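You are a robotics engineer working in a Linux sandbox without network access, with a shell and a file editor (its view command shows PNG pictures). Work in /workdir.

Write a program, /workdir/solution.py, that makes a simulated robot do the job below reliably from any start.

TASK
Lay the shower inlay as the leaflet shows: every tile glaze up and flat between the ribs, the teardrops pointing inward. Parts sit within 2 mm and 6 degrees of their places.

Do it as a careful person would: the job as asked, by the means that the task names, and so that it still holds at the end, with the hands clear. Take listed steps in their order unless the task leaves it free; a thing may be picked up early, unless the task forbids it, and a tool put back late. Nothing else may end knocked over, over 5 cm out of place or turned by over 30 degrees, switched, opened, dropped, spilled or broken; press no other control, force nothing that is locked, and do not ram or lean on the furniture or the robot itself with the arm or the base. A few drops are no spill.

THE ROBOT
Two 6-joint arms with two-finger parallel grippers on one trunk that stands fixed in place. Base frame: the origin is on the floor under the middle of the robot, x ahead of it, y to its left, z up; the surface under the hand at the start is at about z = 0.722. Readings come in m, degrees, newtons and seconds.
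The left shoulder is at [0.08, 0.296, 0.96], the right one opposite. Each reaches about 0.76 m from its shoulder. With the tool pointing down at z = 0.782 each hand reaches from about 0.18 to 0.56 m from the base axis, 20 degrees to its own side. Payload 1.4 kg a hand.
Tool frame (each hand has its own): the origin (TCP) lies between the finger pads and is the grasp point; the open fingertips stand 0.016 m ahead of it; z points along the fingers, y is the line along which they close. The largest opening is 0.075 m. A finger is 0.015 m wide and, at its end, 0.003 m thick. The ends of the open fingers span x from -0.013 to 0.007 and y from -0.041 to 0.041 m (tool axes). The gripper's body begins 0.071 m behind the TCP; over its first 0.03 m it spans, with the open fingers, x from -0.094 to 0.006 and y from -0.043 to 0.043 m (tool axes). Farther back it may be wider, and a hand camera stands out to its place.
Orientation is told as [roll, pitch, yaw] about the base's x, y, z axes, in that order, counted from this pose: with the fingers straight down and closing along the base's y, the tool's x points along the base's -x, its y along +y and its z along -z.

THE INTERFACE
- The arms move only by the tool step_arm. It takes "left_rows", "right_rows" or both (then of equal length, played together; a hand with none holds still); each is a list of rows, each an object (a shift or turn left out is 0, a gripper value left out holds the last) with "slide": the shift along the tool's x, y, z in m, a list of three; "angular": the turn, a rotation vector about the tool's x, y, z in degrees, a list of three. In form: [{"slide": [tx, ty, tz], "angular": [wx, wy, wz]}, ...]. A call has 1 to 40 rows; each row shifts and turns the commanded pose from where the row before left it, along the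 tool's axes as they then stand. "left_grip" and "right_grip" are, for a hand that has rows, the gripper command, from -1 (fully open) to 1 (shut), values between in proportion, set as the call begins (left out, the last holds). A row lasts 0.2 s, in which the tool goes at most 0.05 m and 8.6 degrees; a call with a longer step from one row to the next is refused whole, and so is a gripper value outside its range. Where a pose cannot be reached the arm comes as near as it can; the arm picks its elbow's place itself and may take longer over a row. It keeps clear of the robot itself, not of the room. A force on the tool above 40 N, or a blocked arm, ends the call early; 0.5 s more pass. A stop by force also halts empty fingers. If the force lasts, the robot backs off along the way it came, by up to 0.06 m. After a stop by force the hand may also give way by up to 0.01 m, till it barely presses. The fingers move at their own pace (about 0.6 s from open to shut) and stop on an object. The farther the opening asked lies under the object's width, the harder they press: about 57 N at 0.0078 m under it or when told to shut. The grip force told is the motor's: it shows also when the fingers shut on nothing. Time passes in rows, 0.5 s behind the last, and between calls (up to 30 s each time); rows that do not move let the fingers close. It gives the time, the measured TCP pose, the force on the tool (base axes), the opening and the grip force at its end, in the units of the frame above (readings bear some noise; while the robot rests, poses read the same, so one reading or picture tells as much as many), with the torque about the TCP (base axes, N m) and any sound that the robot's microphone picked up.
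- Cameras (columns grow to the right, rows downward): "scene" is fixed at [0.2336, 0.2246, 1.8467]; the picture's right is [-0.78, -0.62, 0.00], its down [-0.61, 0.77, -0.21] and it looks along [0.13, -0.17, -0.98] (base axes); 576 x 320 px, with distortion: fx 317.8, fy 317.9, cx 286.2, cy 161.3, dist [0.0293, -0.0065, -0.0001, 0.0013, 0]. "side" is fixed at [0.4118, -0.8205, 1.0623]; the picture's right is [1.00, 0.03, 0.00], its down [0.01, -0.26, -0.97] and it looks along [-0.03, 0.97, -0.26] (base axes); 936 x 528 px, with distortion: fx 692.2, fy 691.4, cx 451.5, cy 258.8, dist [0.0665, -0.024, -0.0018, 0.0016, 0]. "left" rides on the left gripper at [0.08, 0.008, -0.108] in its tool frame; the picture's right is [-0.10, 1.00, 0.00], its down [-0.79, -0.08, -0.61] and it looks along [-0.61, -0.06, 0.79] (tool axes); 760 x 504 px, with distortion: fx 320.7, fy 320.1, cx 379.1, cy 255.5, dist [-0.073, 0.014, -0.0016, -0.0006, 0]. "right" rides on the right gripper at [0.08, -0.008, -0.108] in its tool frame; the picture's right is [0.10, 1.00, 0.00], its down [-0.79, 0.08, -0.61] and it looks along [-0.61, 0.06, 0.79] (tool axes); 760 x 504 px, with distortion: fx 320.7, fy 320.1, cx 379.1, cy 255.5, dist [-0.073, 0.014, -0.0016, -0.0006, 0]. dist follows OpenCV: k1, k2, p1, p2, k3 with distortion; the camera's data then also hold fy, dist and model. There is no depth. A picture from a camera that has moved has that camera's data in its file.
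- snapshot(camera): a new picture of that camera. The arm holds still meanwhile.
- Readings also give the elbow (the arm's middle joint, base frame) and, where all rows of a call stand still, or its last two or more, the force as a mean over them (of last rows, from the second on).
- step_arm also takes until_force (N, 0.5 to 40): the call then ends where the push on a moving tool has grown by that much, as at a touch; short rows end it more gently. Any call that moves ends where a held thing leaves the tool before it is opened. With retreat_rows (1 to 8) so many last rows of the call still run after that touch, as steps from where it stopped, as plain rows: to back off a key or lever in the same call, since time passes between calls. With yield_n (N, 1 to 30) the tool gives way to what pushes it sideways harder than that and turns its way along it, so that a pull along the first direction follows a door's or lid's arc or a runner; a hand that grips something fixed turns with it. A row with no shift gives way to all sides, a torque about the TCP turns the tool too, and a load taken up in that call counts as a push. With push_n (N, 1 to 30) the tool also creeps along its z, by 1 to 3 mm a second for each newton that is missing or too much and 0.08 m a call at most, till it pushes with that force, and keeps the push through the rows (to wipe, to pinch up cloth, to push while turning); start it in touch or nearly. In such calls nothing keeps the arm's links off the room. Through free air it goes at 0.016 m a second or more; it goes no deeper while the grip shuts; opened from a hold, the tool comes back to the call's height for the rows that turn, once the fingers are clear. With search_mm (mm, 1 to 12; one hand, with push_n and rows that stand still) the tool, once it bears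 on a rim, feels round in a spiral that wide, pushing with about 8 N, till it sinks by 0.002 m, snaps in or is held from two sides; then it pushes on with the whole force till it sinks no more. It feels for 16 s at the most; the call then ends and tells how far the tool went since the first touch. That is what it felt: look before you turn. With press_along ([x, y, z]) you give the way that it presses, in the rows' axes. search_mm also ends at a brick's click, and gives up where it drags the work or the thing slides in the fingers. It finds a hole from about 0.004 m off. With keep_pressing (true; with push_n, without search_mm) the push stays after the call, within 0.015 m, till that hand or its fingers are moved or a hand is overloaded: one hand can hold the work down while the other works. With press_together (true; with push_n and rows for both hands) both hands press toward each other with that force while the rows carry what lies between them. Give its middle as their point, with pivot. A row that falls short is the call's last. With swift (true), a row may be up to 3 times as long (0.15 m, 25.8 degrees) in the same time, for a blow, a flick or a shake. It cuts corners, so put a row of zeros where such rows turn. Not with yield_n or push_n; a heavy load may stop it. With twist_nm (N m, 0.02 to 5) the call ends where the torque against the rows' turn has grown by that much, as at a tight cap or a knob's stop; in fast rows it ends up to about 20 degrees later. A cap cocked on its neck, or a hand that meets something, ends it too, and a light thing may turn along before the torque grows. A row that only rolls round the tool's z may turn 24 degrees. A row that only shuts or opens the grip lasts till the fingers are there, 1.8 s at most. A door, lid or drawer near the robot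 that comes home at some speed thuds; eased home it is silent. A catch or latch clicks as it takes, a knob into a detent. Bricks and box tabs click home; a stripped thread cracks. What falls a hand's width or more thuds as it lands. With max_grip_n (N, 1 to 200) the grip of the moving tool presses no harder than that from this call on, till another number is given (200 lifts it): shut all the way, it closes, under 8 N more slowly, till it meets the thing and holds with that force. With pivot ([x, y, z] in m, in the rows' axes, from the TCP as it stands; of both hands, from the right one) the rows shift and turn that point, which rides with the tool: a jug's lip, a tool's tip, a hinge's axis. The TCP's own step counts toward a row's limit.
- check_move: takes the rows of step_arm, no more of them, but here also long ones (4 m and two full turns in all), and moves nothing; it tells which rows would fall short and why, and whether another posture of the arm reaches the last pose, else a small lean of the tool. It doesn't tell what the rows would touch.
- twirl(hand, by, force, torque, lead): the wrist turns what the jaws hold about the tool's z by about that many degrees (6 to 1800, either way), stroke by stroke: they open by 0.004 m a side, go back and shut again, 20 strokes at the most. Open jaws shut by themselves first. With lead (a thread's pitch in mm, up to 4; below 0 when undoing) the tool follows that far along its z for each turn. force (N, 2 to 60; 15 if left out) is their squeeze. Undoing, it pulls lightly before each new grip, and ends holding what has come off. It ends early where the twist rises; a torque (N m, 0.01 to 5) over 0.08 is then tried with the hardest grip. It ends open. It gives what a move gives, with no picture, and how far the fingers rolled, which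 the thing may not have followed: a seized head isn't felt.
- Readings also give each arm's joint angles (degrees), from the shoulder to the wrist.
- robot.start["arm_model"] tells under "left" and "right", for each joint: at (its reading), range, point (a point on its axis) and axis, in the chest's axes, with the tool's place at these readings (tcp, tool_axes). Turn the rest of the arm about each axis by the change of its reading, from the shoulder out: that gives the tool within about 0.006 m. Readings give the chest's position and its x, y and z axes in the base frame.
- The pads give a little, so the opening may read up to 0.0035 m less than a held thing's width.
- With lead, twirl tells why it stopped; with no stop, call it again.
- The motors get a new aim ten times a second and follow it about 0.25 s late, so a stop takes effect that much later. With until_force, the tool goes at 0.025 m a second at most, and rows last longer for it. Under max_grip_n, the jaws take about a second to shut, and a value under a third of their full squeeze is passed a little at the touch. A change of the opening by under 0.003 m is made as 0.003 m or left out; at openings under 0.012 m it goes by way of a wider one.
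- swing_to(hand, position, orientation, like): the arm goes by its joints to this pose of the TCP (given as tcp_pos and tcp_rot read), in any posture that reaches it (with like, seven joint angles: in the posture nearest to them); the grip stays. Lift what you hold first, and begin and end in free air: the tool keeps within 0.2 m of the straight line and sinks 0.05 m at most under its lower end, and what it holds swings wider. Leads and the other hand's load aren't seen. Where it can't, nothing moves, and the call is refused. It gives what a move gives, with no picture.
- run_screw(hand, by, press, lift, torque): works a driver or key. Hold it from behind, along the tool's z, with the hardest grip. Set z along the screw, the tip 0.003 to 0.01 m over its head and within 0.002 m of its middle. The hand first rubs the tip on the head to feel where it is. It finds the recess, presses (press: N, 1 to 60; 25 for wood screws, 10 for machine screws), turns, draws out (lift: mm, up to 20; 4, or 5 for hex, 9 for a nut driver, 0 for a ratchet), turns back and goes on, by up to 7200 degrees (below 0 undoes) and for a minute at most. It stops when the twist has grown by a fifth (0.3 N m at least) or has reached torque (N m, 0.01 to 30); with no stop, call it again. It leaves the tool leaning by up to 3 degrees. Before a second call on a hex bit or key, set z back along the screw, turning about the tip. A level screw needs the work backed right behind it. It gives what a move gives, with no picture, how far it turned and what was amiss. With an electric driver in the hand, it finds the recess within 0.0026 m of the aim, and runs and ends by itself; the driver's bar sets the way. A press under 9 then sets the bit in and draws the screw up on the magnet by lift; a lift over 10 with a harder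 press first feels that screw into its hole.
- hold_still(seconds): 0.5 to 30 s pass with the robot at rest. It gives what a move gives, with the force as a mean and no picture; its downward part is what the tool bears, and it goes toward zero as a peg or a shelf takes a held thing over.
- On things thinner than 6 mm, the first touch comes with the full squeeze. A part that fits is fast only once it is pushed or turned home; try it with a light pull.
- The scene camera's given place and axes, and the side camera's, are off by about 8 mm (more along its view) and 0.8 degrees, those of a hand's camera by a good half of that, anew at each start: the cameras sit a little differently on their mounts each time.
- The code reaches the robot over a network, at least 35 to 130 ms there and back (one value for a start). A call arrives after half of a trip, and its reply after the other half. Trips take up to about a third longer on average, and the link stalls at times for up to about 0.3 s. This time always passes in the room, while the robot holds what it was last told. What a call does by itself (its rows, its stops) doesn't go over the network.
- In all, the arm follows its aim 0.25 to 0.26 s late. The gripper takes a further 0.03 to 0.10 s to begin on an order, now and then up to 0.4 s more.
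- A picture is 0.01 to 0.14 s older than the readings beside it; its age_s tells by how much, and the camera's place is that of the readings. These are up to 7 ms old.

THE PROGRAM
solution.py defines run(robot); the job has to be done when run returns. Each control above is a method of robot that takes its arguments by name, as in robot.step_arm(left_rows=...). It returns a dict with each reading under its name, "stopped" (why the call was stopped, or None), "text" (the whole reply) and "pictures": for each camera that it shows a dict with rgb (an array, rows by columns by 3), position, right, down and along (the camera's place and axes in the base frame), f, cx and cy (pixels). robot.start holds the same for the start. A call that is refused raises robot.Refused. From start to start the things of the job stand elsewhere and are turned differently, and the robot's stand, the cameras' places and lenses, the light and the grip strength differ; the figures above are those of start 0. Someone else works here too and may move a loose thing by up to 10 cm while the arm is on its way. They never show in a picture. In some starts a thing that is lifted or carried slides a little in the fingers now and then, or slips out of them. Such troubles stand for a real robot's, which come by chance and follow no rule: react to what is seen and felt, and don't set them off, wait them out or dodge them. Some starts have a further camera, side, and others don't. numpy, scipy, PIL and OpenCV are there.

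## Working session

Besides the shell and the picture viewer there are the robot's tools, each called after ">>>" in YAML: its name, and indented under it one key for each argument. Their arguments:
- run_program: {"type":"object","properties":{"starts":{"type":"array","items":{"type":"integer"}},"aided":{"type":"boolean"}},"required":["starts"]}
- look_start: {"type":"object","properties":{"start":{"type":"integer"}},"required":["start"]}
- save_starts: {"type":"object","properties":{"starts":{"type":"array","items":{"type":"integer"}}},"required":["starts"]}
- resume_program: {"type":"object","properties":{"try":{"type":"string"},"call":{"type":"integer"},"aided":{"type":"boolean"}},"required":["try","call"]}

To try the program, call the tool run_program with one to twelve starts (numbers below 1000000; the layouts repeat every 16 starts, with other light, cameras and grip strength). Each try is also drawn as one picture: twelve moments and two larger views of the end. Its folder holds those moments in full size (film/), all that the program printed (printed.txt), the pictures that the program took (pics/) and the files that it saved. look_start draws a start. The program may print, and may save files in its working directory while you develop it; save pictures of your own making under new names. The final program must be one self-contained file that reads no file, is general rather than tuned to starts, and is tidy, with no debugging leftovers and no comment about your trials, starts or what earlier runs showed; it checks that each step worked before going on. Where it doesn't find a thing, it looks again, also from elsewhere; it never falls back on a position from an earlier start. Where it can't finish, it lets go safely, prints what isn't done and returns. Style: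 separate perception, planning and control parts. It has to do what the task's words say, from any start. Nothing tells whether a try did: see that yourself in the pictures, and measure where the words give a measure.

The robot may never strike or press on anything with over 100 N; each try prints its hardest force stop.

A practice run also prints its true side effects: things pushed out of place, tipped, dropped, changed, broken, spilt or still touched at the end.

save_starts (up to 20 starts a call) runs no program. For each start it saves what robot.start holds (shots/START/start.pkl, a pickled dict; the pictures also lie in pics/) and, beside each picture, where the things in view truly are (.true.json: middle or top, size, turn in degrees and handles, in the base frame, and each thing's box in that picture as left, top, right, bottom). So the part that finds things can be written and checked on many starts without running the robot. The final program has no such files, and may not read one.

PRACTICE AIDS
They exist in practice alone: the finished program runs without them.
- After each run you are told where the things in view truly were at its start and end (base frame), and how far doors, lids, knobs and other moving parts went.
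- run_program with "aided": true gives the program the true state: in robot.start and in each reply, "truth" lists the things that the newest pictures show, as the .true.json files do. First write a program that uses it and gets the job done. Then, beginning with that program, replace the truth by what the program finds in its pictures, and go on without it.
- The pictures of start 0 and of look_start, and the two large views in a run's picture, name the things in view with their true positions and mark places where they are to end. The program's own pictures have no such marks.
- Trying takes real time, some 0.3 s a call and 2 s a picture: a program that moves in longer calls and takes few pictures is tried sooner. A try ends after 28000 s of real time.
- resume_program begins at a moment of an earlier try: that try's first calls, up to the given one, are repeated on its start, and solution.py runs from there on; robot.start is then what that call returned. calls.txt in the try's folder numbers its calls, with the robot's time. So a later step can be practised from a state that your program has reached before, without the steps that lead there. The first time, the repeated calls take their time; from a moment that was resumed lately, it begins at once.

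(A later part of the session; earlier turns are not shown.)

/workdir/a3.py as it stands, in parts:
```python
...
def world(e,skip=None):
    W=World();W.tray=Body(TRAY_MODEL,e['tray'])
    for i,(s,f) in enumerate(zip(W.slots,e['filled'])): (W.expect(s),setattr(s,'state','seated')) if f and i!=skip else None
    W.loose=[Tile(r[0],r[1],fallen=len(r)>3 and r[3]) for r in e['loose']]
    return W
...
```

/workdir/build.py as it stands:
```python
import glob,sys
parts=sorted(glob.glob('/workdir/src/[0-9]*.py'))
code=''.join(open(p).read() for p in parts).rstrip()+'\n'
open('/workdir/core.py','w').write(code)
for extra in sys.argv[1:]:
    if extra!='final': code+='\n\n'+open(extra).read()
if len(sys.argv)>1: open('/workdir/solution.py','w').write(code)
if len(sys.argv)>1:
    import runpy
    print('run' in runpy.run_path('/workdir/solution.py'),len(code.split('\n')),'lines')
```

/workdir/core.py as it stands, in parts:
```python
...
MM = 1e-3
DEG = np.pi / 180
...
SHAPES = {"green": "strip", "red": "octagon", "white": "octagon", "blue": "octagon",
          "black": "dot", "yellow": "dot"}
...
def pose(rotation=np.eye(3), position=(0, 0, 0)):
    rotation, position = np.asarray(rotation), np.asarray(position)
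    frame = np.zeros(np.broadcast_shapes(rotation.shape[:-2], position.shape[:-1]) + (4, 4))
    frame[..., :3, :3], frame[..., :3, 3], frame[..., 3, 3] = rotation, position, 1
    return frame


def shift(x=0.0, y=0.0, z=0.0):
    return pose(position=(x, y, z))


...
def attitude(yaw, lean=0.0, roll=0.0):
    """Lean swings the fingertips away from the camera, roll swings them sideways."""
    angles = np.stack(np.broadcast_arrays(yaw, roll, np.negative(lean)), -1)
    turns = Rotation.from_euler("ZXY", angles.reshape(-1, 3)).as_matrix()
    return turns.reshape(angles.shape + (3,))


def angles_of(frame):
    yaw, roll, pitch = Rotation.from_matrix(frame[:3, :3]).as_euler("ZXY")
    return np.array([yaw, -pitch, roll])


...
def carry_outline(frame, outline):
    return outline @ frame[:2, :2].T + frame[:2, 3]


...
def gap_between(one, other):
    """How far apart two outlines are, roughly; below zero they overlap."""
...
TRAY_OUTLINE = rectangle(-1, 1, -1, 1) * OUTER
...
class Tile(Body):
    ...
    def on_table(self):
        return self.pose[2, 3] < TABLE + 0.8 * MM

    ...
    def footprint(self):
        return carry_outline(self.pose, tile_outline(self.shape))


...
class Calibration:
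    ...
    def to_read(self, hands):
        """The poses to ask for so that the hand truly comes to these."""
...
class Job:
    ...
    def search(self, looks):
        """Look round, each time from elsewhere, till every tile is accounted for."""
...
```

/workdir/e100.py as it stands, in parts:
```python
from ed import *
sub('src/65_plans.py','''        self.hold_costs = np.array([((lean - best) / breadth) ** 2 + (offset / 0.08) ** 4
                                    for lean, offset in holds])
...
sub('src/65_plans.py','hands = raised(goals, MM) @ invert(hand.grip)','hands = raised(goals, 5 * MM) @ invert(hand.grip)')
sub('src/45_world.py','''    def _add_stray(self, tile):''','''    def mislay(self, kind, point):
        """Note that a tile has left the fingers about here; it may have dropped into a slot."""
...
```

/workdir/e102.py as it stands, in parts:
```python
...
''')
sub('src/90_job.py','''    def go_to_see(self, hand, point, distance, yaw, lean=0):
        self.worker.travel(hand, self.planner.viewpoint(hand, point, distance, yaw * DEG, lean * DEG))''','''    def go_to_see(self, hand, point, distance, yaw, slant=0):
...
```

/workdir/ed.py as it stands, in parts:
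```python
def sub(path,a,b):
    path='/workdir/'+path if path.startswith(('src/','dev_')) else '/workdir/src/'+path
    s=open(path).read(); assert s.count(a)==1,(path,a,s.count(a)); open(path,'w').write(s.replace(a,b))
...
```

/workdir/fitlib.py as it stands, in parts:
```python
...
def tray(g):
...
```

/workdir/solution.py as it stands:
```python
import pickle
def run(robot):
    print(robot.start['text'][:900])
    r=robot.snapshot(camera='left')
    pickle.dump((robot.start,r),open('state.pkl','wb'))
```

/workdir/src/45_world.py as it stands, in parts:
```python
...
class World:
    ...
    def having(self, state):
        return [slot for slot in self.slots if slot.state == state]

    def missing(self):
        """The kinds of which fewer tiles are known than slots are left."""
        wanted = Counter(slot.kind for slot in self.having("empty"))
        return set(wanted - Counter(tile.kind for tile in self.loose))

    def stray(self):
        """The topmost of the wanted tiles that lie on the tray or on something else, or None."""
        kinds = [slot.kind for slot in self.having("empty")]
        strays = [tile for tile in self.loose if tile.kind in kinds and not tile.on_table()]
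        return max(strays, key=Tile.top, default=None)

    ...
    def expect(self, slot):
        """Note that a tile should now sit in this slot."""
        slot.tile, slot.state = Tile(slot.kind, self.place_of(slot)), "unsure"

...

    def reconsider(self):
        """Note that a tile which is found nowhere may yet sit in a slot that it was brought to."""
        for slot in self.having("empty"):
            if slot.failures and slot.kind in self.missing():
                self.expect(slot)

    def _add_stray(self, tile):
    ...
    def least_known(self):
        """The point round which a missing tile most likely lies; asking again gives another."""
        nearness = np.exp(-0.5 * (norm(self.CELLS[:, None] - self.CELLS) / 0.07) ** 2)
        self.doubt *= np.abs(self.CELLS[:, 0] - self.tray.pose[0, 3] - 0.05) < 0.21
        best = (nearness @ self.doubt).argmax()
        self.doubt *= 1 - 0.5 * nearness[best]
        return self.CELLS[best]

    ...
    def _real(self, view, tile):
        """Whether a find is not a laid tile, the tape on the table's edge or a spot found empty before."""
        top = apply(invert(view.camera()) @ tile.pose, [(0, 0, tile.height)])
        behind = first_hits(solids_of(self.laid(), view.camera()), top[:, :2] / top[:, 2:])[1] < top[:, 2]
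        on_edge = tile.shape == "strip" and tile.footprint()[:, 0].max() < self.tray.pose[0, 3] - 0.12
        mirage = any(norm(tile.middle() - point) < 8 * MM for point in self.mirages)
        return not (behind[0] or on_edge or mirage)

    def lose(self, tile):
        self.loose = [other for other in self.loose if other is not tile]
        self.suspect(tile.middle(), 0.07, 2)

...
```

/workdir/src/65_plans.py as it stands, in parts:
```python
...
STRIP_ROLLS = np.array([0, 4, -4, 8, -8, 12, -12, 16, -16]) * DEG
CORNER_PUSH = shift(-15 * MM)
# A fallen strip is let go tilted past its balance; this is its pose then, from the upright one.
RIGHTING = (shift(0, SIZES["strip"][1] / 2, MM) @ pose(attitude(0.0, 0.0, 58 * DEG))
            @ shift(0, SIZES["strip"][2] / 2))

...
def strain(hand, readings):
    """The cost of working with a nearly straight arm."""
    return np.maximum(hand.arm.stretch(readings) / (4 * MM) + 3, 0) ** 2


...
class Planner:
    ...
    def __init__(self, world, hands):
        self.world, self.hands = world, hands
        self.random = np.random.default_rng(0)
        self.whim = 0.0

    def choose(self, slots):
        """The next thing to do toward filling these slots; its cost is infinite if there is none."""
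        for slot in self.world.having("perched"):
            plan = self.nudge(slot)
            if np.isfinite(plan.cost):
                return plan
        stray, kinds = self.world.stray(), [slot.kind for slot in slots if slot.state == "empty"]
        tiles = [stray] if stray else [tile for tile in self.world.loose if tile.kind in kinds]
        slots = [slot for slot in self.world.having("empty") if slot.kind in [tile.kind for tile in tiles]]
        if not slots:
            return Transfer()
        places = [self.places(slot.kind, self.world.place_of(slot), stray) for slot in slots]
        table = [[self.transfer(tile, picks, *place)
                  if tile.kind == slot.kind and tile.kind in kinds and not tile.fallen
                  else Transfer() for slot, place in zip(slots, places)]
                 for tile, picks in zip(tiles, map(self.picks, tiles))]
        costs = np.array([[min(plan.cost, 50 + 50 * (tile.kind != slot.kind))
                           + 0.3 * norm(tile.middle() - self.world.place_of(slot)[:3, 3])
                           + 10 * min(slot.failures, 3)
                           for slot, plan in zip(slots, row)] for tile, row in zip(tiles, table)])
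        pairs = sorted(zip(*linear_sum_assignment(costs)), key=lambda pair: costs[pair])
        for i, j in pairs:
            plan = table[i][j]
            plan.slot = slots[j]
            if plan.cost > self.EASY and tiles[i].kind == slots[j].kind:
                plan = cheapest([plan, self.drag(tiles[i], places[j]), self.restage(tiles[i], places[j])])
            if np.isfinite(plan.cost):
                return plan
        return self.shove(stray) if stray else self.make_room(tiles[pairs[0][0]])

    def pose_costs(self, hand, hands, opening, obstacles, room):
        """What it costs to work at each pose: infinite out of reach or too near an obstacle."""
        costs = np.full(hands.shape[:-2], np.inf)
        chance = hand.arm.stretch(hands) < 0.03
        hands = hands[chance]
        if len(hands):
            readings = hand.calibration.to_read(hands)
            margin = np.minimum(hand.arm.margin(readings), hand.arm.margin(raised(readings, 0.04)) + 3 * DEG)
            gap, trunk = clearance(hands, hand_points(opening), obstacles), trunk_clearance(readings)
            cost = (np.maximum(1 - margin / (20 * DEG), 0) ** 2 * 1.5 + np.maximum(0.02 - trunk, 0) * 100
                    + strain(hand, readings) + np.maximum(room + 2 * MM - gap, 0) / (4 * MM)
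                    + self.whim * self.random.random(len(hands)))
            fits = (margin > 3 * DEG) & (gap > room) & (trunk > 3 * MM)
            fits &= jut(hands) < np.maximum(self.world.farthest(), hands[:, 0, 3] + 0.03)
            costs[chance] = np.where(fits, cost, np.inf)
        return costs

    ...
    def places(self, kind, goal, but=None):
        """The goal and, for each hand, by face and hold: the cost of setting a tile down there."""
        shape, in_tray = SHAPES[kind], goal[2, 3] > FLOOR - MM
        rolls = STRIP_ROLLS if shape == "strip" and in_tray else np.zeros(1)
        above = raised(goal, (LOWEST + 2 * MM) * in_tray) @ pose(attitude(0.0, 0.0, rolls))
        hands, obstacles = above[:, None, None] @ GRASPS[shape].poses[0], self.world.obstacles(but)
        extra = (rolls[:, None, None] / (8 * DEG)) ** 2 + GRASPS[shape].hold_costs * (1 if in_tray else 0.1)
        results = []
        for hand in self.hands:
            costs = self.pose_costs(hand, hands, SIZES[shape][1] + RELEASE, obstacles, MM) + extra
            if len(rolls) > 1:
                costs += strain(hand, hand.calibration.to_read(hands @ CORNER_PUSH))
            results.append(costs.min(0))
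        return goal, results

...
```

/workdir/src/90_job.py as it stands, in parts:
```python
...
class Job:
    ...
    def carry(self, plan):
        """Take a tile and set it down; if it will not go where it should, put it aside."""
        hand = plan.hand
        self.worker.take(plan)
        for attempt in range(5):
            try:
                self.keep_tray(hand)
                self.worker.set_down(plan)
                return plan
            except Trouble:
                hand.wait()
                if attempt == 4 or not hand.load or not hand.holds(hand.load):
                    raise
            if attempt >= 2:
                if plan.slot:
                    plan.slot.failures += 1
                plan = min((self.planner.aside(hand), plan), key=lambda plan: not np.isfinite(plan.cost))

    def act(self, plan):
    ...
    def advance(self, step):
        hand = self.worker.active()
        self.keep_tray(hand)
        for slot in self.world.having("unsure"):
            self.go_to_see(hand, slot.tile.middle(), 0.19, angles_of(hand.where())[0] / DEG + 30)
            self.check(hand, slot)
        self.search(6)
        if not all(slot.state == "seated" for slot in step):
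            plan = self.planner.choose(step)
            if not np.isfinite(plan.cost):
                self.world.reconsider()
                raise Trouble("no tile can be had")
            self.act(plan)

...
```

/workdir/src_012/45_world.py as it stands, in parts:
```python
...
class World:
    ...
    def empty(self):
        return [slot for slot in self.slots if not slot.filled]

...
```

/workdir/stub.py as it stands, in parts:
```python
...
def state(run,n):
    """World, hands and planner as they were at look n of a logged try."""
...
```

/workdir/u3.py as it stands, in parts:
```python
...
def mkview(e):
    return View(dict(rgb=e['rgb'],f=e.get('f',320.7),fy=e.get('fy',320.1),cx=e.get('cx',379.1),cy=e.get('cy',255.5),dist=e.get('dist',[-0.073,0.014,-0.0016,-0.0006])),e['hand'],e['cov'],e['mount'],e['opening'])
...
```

```bash
cd /workdir && cp final_034.py solution.py; ls runs/037_start171 runs/037_start171/pics | head -20; cat src/50_kinematics.py
```

```text
runs/037_start171:
calls.txt
film
film.png
pics
printed.txt
solution.py
state.pkl

runs/037_start171/pics:
733_left.json
733_left.png
# ======================================================================================
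# Planning: the arm's kinematics and its errors
# ======================================================================================

HAND_IN_TOOL = pose(np.diag([-1.0, 1, -1]), (5 * MM, 0, 15.9 * MM))
BEAM = np.array([0.16, 0.428, 0.855])


class Arm:
    """Closed-form kinematics of one arm, for the hand's poses as the robot reads them."""

    LOW = np.array([-140, -80, 12, -86, -80, -116]) * DEG
    HIGH = np.array([140, 112, 157, 86, 80, 116]) * DEG
    BEND = 13.76 * DEG

    def __init__(self, start, side):
        model = start["arm_model"][side]
        points, axes = np.array(model["point"]), np.array(model["tool_axes"])
        self.base = points[0] * [1, 1, 0] + start["chest position"]
        self.offset = norm((points[1] - points[0])[:2])
        wrist = points[6] + axes[2] * ((points[5] - points[6]) @ axes[2])
        self.links = norm(np.diff([points[1], points[3], points[4], wrist], axis=0))
        self.wrist = apply(invert(HAND_IN_TOOL), axes @ (wrist - model["tcp"]))

    def _plane(self, hands):
        """The arm's heading, and in its plane the hand's turn, its pitch and the forearm's end."""
        turn, last = hands[..., :3, :3], self.links[2]
        wrist = hands[..., :3, 3] + turn @ self.wrist - self.base
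        heading = np.arctan2(wrist[..., 1], wrist[..., 0])
        turn = attitude(-heading) @ turn
        pitch = np.arctan2(-turn[..., 0, 2], -turn[..., 2, 2]) % (2 * np.pi)
        out = norm(wrist[..., :2]) - self.offset - last * np.sin(pitch)
        return heading, turn, pitch, out, wrist[..., 2] - last * np.cos(pitch)

    def stretch(self, hands):
        """By how far a pose lies beyond the straight arm."""
        return np.hypot(*self._plane(hands)[3:]) - self.links[:2].sum()

    def joints(self, hands):
        """Heading, shoulder, elbow, and the wrist's pitch, sway and roll."""
        upper, fore, _ = self.links
        heading, turn, pitch, out, up = self._plane(hands)
        cosine = (out ** 2 + up ** 2 - upper ** 2 - fore ** 2) / (2 * upper * fore)
        elbow = np.arccos(np.clip(cosine, -1, 1))
        shoulder = np.arctan2(out, up) - np.arctan2(fore * np.sin(elbow), upper + fore * np.cos(elbow))
        level = np.cos(pitch)[..., None] * turn[..., 0, :] - np.sin(pitch)[..., None] * turn[..., 2, :]
        return np.stack([heading, shoulder, elbow, pitch - shoulder - elbow - self.BEND,
                         np.arcsin(np.clip(-turn[..., 1, 2], -1, 1)),
                         np.arctan2(level[..., 1], -level[..., 0])], -1)

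    def hands(self, joints):
        heading, shoulder, elbow, pitch, sway, roll = np.moveaxis(joints, -1, 0)
        angles = np.stack([shoulder, shoulder + elbow, shoulder + elbow + pitch + self.BEND], -1)
        out, up = self.offset + np.sin(angles) @ self.links, np.cos(angles) @ self.links
        wrist = self.base + np.stack([out * np.cos(heading), out * np.sin(heading), up], -1)
        turn = attitude(heading, np.pi - angles[..., 2]) @ attitude(0.0, 0.0, sway) @ attitude(roll)
        return pose(turn, wrist - turn @ self.wrist)

    def nearest(self, hands, margin=0.0, bend=0.0):
        """The poses that come of keeping every joint this far from its limits, and the elbow bent."""
        joints = self.joints(hands)
        low, high = self.LOW + margin, self.HIGH - margin
        low = np.where(np.arange(6) == 2, np.maximum(low, bend), low)
        joints += (np.clip(joints, low, high) - joints)[..., 2:3] * [0, -0.5, 1, -0.5, 0, 0]
        return self.hands(np.clip(joints, low, high))

    def margin(self, hands):
        """How far the tightest joint is from its limit; below zero the pose is out of reach."""
        joints = self.joints(hands)
        return np.minimum(joints - self.LOW, self.HIGH - joints).min(-1)

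    def error_basis(self, hands):
        """How each error of the arm twists the hand, and each error's usual size.

        The errors are the base's and the hand's misplacement and, for each joint, an offset,
        a sag under gravity, a wave over its turn and its play. The last twelve are short-lived.
        """
        joints = self.joints(hands)
        heading, shoulder, elbow, pitch = np.moveaxis(joints[..., :4], -1, 0)
        tip, turn = hands[..., :3, 3], hands[..., :3, :3]
        facing = attitude(heading)
        out, side, up = np.moveaxis(facing, -1, 0)

        def along(angle):
            return out * np.sin(angle)[..., None] + up * np.cos(angle)[..., None]

        def hinge(axis, point):
            return np.concatenate([axis, np.cross(axis, tip - point)], -1)

        def slide(axis):
            return np.concatenate([0 * axis, axis], -1)

        last = shoulder + elbow + pitch + self.BEND
        points = [self.base + 0 * tip, self.base + self.offset * out]
        for length, angle in zip(self.links, (shoulder, shoulder + elbow, last)):
            points.append(points[-1] + length * along(angle))
        points.append(points[-1])
        axes = [up, side, side, side, along(last + np.pi / 2), turn[..., 2]]
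        hinges = [hinge(axis, point) for axis, point in zip(axes, points)]
        masses = [(1.3, (points[1] + points[2]) / 2), (1.0, (points[2] + points[3]) / 2),
                  (0.85, (points[3] + points[4]) / 2), (0.7, tip + turn @ [0.035, 0, 0.105])]
        world = [axis + 0 * tip for axis in np.eye(3)]
        columns = [(hinge(axis, self.base), size) for axis, size in zip(world, (0.008, 0.008, 0.03))]
        columns += [(slide(axis), size) for axis, size in zip(world, (0.02, 0.02, 0.004))]
        for axis in np.moveaxis(turn, -1, 0):
            columns += [(hinge(axis, tip), 0.006), (slide(axis), 0.0015)]
        for k, (twist, size) in enumerate(zip(hinges, (0.02, 0.02, 0.02, 0.045, 0.035, 0.035))):
            columns += [(twist, size)] + [(twist * wave(joints[..., k, None]), 0.008)
                                          for wave in (np.sin, np.cos)]
            if 0 < k < 5:
                load = sum(9.8 * mass * np.cross(centre - points[k], axes[k])[..., 2]
                           for mass, centre in masses[k - 1:])
                columns.append((twist * load[..., None], 0.003 if k < 3 else 0.01))
        columns += zip(hinges, np.array([0.1, 0.04, 0.05, 0.08, 0.08, 0.12]) * DEG)
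        columns += [(hinge(axis, tip), 0.1 * DEG) for axis in world]
        columns += [(slide(axis), 0.45 * MM) for axis in world]
        return np.stack([twist for twist, _ in columns], -1), np.array([size for _, size in columns])


class Calibration:
    """A Kalman filter that learns where the hand truly is for a pose that the robot reads."""

    def __init__(self, arm, reading):
        self.arm, self.reading = arm, reading
        self.sizes = arm.error_basis(reading)[1]
        self.errors = np.zeros(len(self.sizes))
        self.covariance = np.diag(self.sizes ** 2)

    def moved(self, reading):
        travel = np.abs(self.arm.joints(reading) - self.arm.joints(self.reading))
        distance = norm(twist_between(self.reading, reading) * [0.15, 0.15, 0.15, 1, 1, 1])
        kept = np.ones(len(self.errors))
        kept[-12:-6] = np.exp(-travel / (0.6 * DEG) - distance / 0.05)
        kept[-6:] = 0.97 * np.exp(-distance / 0.08)
        self.errors *= kept
        self.covariance = self.covariance * np.outer(kept, kept) + np.diag((1 - kept ** 2) * self.sizes ** 2)
        self.reading = reading

    def _twists(self, readings):
        return self.arm.error_basis(readings)[0] @ self.errors

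    def true(self, reading):
        return displace(reading, self._twists(reading))

    def uncertainty(self):
        basis = self.arm.error_basis(self.reading)[0]
        return basis @ self.covariance @ basis.T

    def to_read(self, hands):
        """The poses to ask for so that the hand truly comes to these."""
        readings = hands
        for _ in range(2):
            twists = self._twists(readings)
            back = Rotation.from_rotvec(-twists[..., :3].reshape(-1, 3)).as_matrix()
            readings = pose(back.reshape(hands.shape[:-2] + (3, 3)) @ hands[..., :3, :3],
                            hands[..., :3, 3] - twists[..., 3:])
        return readings

    def learn(self, view):
        """Take in a view's fitted pose, whose fit began from this filter's forecast."""
        basis = self.arm.error_basis(self.reading)[0]
        forecast = basis @ self.covariance @ basis.T
        gain = self.covariance @ basis.T @ np.linalg.inv(forecast)
        self.errors += gain @ (twist_between(self.reading, view.hand) - basis @ self.errors)
        self.covariance -= gain @ (forecast - view.covariance) @ gain.T
        self.covariance = (self.covariance + self.covariance.T) / 2
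```

```bash
cd /workdir && python - <<'E'
import cv2
im=cv2.imread('runs/037_start171/pics/733_left.png');c=cv2.resize(im[150:318,280:480],None,fx=3,fy=3,interpolation=cv2.INTER_CUBIC)
cv2.imwrite('tmp/v.png',cv2.hconcat([im,c]))
E
awk '/PLAN take yellow left 3.7/,0' runs/036_start171/log.txt | cut -c1-190 | head -32
```

```text
PLAN take yellow left 3.71 [568.9  202.55 722.  ] [37.38 -0.    0.  ] grasp [-90.  30.   0.] [0.  0.4 5. ] 33.8 yellow tile at (28, 0) mm in the tray 0.0s t 1132.7
  #298 l sure11 s2 d[-0.17  0.09  0.05 -0.51  0.45 -0.45] z49.3 e63 loose 1 missing 
  #299 l sure11 s2 d[-0.15 -0.03  0.2   0.36  1.08 -0.37] z16.5 e64
    adjust [  0.27   0.25   0.06  -0.05  -1.17 -11.55] lag [-0.52 -0.23 -0.16] F [-1.8  0.8  0.4]
  #300 l sure11 s1 d[-0.07 -0.03  0.15  0.17  0.55 -0.3 ] z4.4 e64
  took 19.7 17.2 grip [-2.26  0.   -3.57] [90.   -0.   29.83]
  #301 l sure11 s2 d[-0.01 -0.11  0.22  1.04  1.29  0.33] z42.3 e38 load 1.00/24 g[-1.44 -0.   -2.93][90.    0.01 24.79] w19.7
    adjust [  3.49   3.5    0.4    0.45  -0.63 -12.04] lag [-0.26  0.1   1.09] F [-2.9  2.8  0.3]
  #302 l sure11 s0 d[-0.03 -0.03  0.09 -0.16  0.64 -0.01] z30.1 e18 load 1.00/25 g[-1.91 -0.   -2.99][90.01  0.01 24.92] w19.7
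  steer True z 14.0 err [0.54 0.03 0.18] [ 0.13 -0.12 -0.24]
    adjust [-0.   -0.   -0.09 -0.26 -0.28 -4.92] lag [-0.84  0.02  1.3 ] F [-0.6  1.   0.7]
  #303 l sure11 s1 d[-0.05 -0.01  0.07  0.47  0.82 -0.02] z25.5 e18 load 0.98/26 g[-1.91 -0.   -2.99][90.01  0.01 24.92] w19.7
  steer True z 9.0 err [0.24 0.21 0.62] [ 0.13 -0.12 -0.05]
  #304 l sure11 s1 d[ 0.1  -0.    0.18  0.1   0.87 -0.59] z55.9 e16
CHECK yellow tile at (28, 0) mm in the tray 18 filled 304 1 seated  +0.43/1.13 [0.99] [0.03]
  #305 l sure11 s1 d[-0.09  0.16  0.04  0.55  1.11 -0.61] z73.9 e37
  #306 l sure11 s1 d[ 0.02 -0.01  0.06 -0.54 -0.38 -0.22] z80.4 e35
INSPECT []
EMPTY [] t 1178.9
END cpu 81 looks 307
```

View /workdir/tmp/v.png

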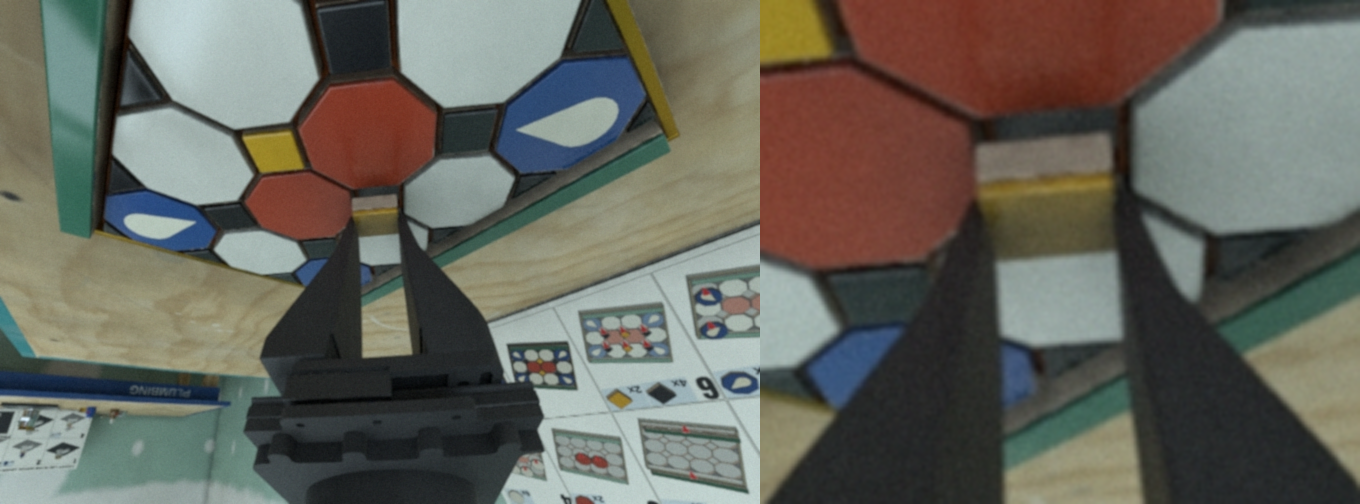

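```bash
cd /workdir && cat > st_lean2.py <<'E'
import glob,re,collections
import numpy as np
from core import *
R=collections.defaultdict(list);E=collections.defaultdict(list)
num=lambda s:np.array([float(x) for x in s.split()])
for d in sorted(glob.glob('runs/02[6-9]_*/log.txt')+glob.glob('runs/03*_*/log.txt')):
    cur=None;took=None
    for l in open(d):
        if l.startswith('PLAN'):
            m=re.match(r'PLAN take (\w+) (\w+) ([\d.]+).*grasp \[([^\]]*)\]',l);cur=m and (SHAPES[m[1]],round(num(m[4])[1]),float(m[3]),'tray' in l);took=None;e=None
        elif l.startswith('  took') and cur: took=num(re.findall(r'\[([^\]]*)\]',l)[1]);first=True
        elif took is not None and ' load ' in l:
            e=int(re.search(r' e(\d+) load',l)[1])
            if first:
                a=num(re.findall(r'\[([^\]]*)\]',l)[-1]);first=False
                t=lambda a:np.degrees(np.arcsin(attitude(*np.radians(a))[0,2]))
                R[cur[:2]].append(abs(t(a))-abs(t(took)))
        elif took is not None and l.startswith('  steer') and cur[3] and cur[0]!='strip' and 'z 14' in l: E[cur[0]].append((e,'True' in l,cur[2],cur[1]))
for k in sorted(R):
    if k[0]!='strip' and k[1]>=10: v=np.array(R[k]);print(k,len(v),np.percentile(v,(0,10,50,90)).round(1))
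for k in E: print(k,len(E[k]),sorted(E[k])[:14])
E
python st_lean2.py
```

```text
('dot', 10) 13 [-2.6 -1.8 -0.1 -0. ]
('dot', 15) 10 [-0.1 -0.1 -0.   0. ]
('dot', 20) 34 [-2.6 -1.8 -0.1 -0. ]
('dot', 25) 21 [-2.7 -0.4 -0.2 -0.1]
('dot', 30) 15 [-5.  -2.9 -0.2  1.2]
('dot', 35) 1 [-2.3 -2.3 -2.3 -2.3]
('dot', 40) 6 [-2.3 -1.3 -0.4 -0.3]
('octagon', 10) 9 [-0.4 -0.4 -0.2 -0.1]
('octagon', 15) 27 [-0.6 -0.5 -0.2 -0. ]
('octagon', 20) 53 [-1.7 -0.4 -0.2  0. ]
('octagon', 25) 39 [-0.9 -0.6 -0.3 -0. ]
('octagon', 30) 18 [-2.  -0.9 -0.4 -0.1]
('octagon', 35) 6 [-1.1 -1.  -0.5 -0.1]
('octagon', 40) 6 [-1.5 -1.5 -1.  -0.5]
octagon 682 [(21, True, 1.86, 20), (22, True, 0.94, -15), (22, True, 1.76, 20), (23, True, 0.82, -15), (23, True, 2.74, 25), (24, True, 0.93, -15), (25, True, 0.88, -10), (25, True, 0.89, -10), (25, True, 0.97, -15), (25, True, 1.92, 25), (25, True, 2.32, 25), (26, True, 0.69, -15), (26, True, 0.8, -15), (26, True, 1.46, 20)]
dot 345 [(12, True, 1.15, -5), (13, True, 1.15, -5), (15, True, 1.47, -15), (18, True, 3.71, 30), (19, True, 1.49, 20), (19, True, 1.5, -15), (19, True, 3.61, 30), (21, True, 1.41, 20), (22, True, 1.15, -15), (22, True, 1.18, -15), (22, True, 1.68, 25), (22, True, 2.34, 25), (23, True, 0.99, -15), (23, True, 1.1, 10)]
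```

```bash
cd /workdir && cat ed.py && cat > e108.py <<'E'
from ed import *
W,P,J='src/45_world.py','src/65_plans.py','src/90_job.py'
sub(W,'''    def reconsider(self):
        """Note that a tile which is found nowhere may yet sit in a slot that it was brought to."""
        for slot in self.having("empty"):
            if slot.failures and slot.kind in self.missing():
                self.expect(slot)
''','''    def reconsider(self, slots):
        """Doubt what is known, since no tile for these slots can be had.

        A tile that is found nowhere may sit in a slot that it was brought to, and one that
        cannot be taken may have been seen wrongly; it has to be found anew.
        """
        for slot in self.having("empty"):
            if slot.failures and slot.kind in self.missing():
                self.expect(slot)
        for tile in self.loose:
            if tile is self.stray() or tile.kind in [slot.kind for slot in slots]:
                self.lose(tile)
''')
sub(W,'''        """Whether a find is not a laid tile, the tape on the table's edge or a spot found empty before."""
''','''        """Whether a find is no laid tile, side of the tray, tape on the table's edge or spot found empty."""
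''')
sub(W,'''        return not (behind[0] or on_edge or mirage)
''','''        gap = gap_between(tile.footprint(), carry_outline(self.tray.pose, TRAY_OUTLINE))
        return not (behind[0] or on_edge or mirage or tile.on_table() and gap < -3 * MM)
''')
sub(J,'self.world.reconsider()','self.world.reconsider(step)')
sub(J,'''                    plan.slot.failures += 1
''','''                    plan.slot.failures += 1
                    self.planner.misses[hand].append(plan.goal @ plan.grasp)
''')
sub(P,'''CORNER_PUSH = shift(-15 * MM)
''','''CORNER_PUSH = shift(-15 * MM)
# Where the hand has to reach besides, as a strip is pushed along and a dot may turn in the fingers.
SPARE_REACH = {"strip": [CORNER_PUSH], "octagon": [], "dot": pose(attitude(0.0, np.array([3, -3]) * DEG))}
''')
sub(P,'''            if len(rolls) > 1:
                costs += strain(hand, hand.calibration.to_read(hands @ CORNER_PUSH))
''','''            for change in SPARE_REACH[shape] if in_tray else ():
                costs += strain(hand, hand.calibration.to_read(hands @ change))
''')
sub(P,'''        self.whim = 0.0
''','''        self.whim, self.misses = 0.0, {hand: [] for hand in hands}
''')
sub(P,'''        for i, j in pairs:
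''','''        spares = [(i, row.argmin()) for i, row in enumerate(costs) if i not in dict(pairs)]
        for i, j in pairs + spares:
''')
sub(P,'''        """What it costs to work at each pose: infinite out of reach or too near an obstacle."""
''','''        """What it costs to work at each pose: infinite out of reach or too near an obstacle.

        Poses like one from which the hand has failed to lay a tile cost more.
        """
''')
sub(P,'''            fits = (margin > 3 * DEG)''','''            for miss in self.misses[hand]:
                cost += 1.5 * np.exp(-(((hands - miss) * [2.5, 2.5, 2.5, 20]) ** 2).sum((1, 2)))
            fits = (margin > 3 * DEG)''')
E
PYTHONPATH=. python e108.py && python build.py && grep -n "def on_table" -A4 src/*.py && cat > st_new.py <<'E'
from stub import *
def tell(p):
    if not np.isfinite(p.cost): return 'NONE'
    if isinstance(p,Drag): return f'drag {p.tile.kind} {p.hand.side} {p.cost:.2f} {p.tile.pose[:2,3]}'
    return f'take {p.tile.kind} {p.hand.side} {p.cost:.2f} {p.tile.pose[:2,3]} {(angles_of(p.grasp)/DEG).round()} -> {p.slot or p.goal[:2,3]}'
L,W,H,h,P=state('036_start159',260)
for s in W.slots[15:]:W.expect(s);s.state='seated'
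print([(t.kind,t.pose[:2,3],W._real(mkview(L[171]),t)) for t in W.loose]);print(tell(P.choose(W.steps[4])))
W.reconsider(W.steps[4]);print(W.loose,W.missing(),W.least_known(),W.least_known(),W.least_known())
L,W,H,h,P=state('036_start171',297)
for s in W.slots[:18]+W.slots[19:]:W.expect(s);s.state='seated'
for k in range(4):
    p=P.choose(W.steps[4]);print(tell(p))
    if p.slot:P.misses[p.hand].append(p.goal@p.grasp)
L,W,H,h,P=state('036_start171',92)
for k in range(4):
    p=P.choose(W.steps[0]);print(tell(p))
    if p.slot:P.misses[p.hand].append(p.goal@p.grasp)
E
python st_new.py
```

```text
def sub(path,a,b):
    path='/workdir/'+path if path.startswith(('src/','dev_')) else '/workdir/src/'+path
    s=open(path).read(); assert s.count(a)==1,(path,a,s.count(a)); open(path,'w').write(s.replace(a,b))
def cut(path,a,b,new):
    """replace from a (inclusive) up to b (exclusive)"""
    path='/workdir/'+path if path.startswith(('src/','dev_')) else '/workdir/src/'+path
    s=open(path).read(); assert s.count(a)==1,(path,a,s.count(a)); i=s.index(a); j=len(s) if b is None else s.index(b,i+1)
    open(path,'w').write(s[:i]+new+s[j:])
src/20_models.py:151:    def on_table(self):
src/20_models.py-152-        return self.pose[2, 3] < TABLE + 0.8 * MM
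src/20_models.py-153-
src/20_models.py-154-    def top(self):
src/20_models.py-155-        return apply(self.pose, prism(tile_outline(self.shape), 0, self.height))[:, 2].max()
[('black', array([ 0.4 , -0.06]), False), ('black', array([ 0.7 , -0.28]), True)]
drag black right 9.83 [ 0.7  -0.28]
[] {'black'} [ 0.68 -0.28  0.72] [ 0.4  -0.08  0.72] [ 0.68 -0.28  0.72]
take yellow left 3.71 [0.57 0.2 ] [-90.  30.   0.] -> yellow tile at (28, 0) mm in the tray
take yellow left 3.52 [0.57 0.2 ] [-0. 15.  0.] -> [0.41 0.08]
take yellow left 3.52 [0.57 0.2 ] [-0. 15.  0.] -> [0.41 0.08]
take yellow left 3.52 [0.57 0.2 ] [-0. 15.  0.] -> [0.41 0.08]
take green right 3.43 [ 0.63 -0.36] [-0. 10. -8.] -> green tile at (94, 0) mm in the tray
take green right 4.79 [ 0.63 -0.36] [-0.  5. -8.] -> green tile at (94, 0) mm in the tray
take green right 5.59 [ 0.63 -0.36] [-0. 20.  0.] -> green tile at (94, 0) mm in the tray
take green right 5.99 [ 0.63 -0.36] [-0. 15.  0.] -> [ 0.53 -0.46]
```

```bash
cd /workdir && awk 'length>110' src/*.py; python build.py dev_common.py
```

```text
True 2804 lines
```

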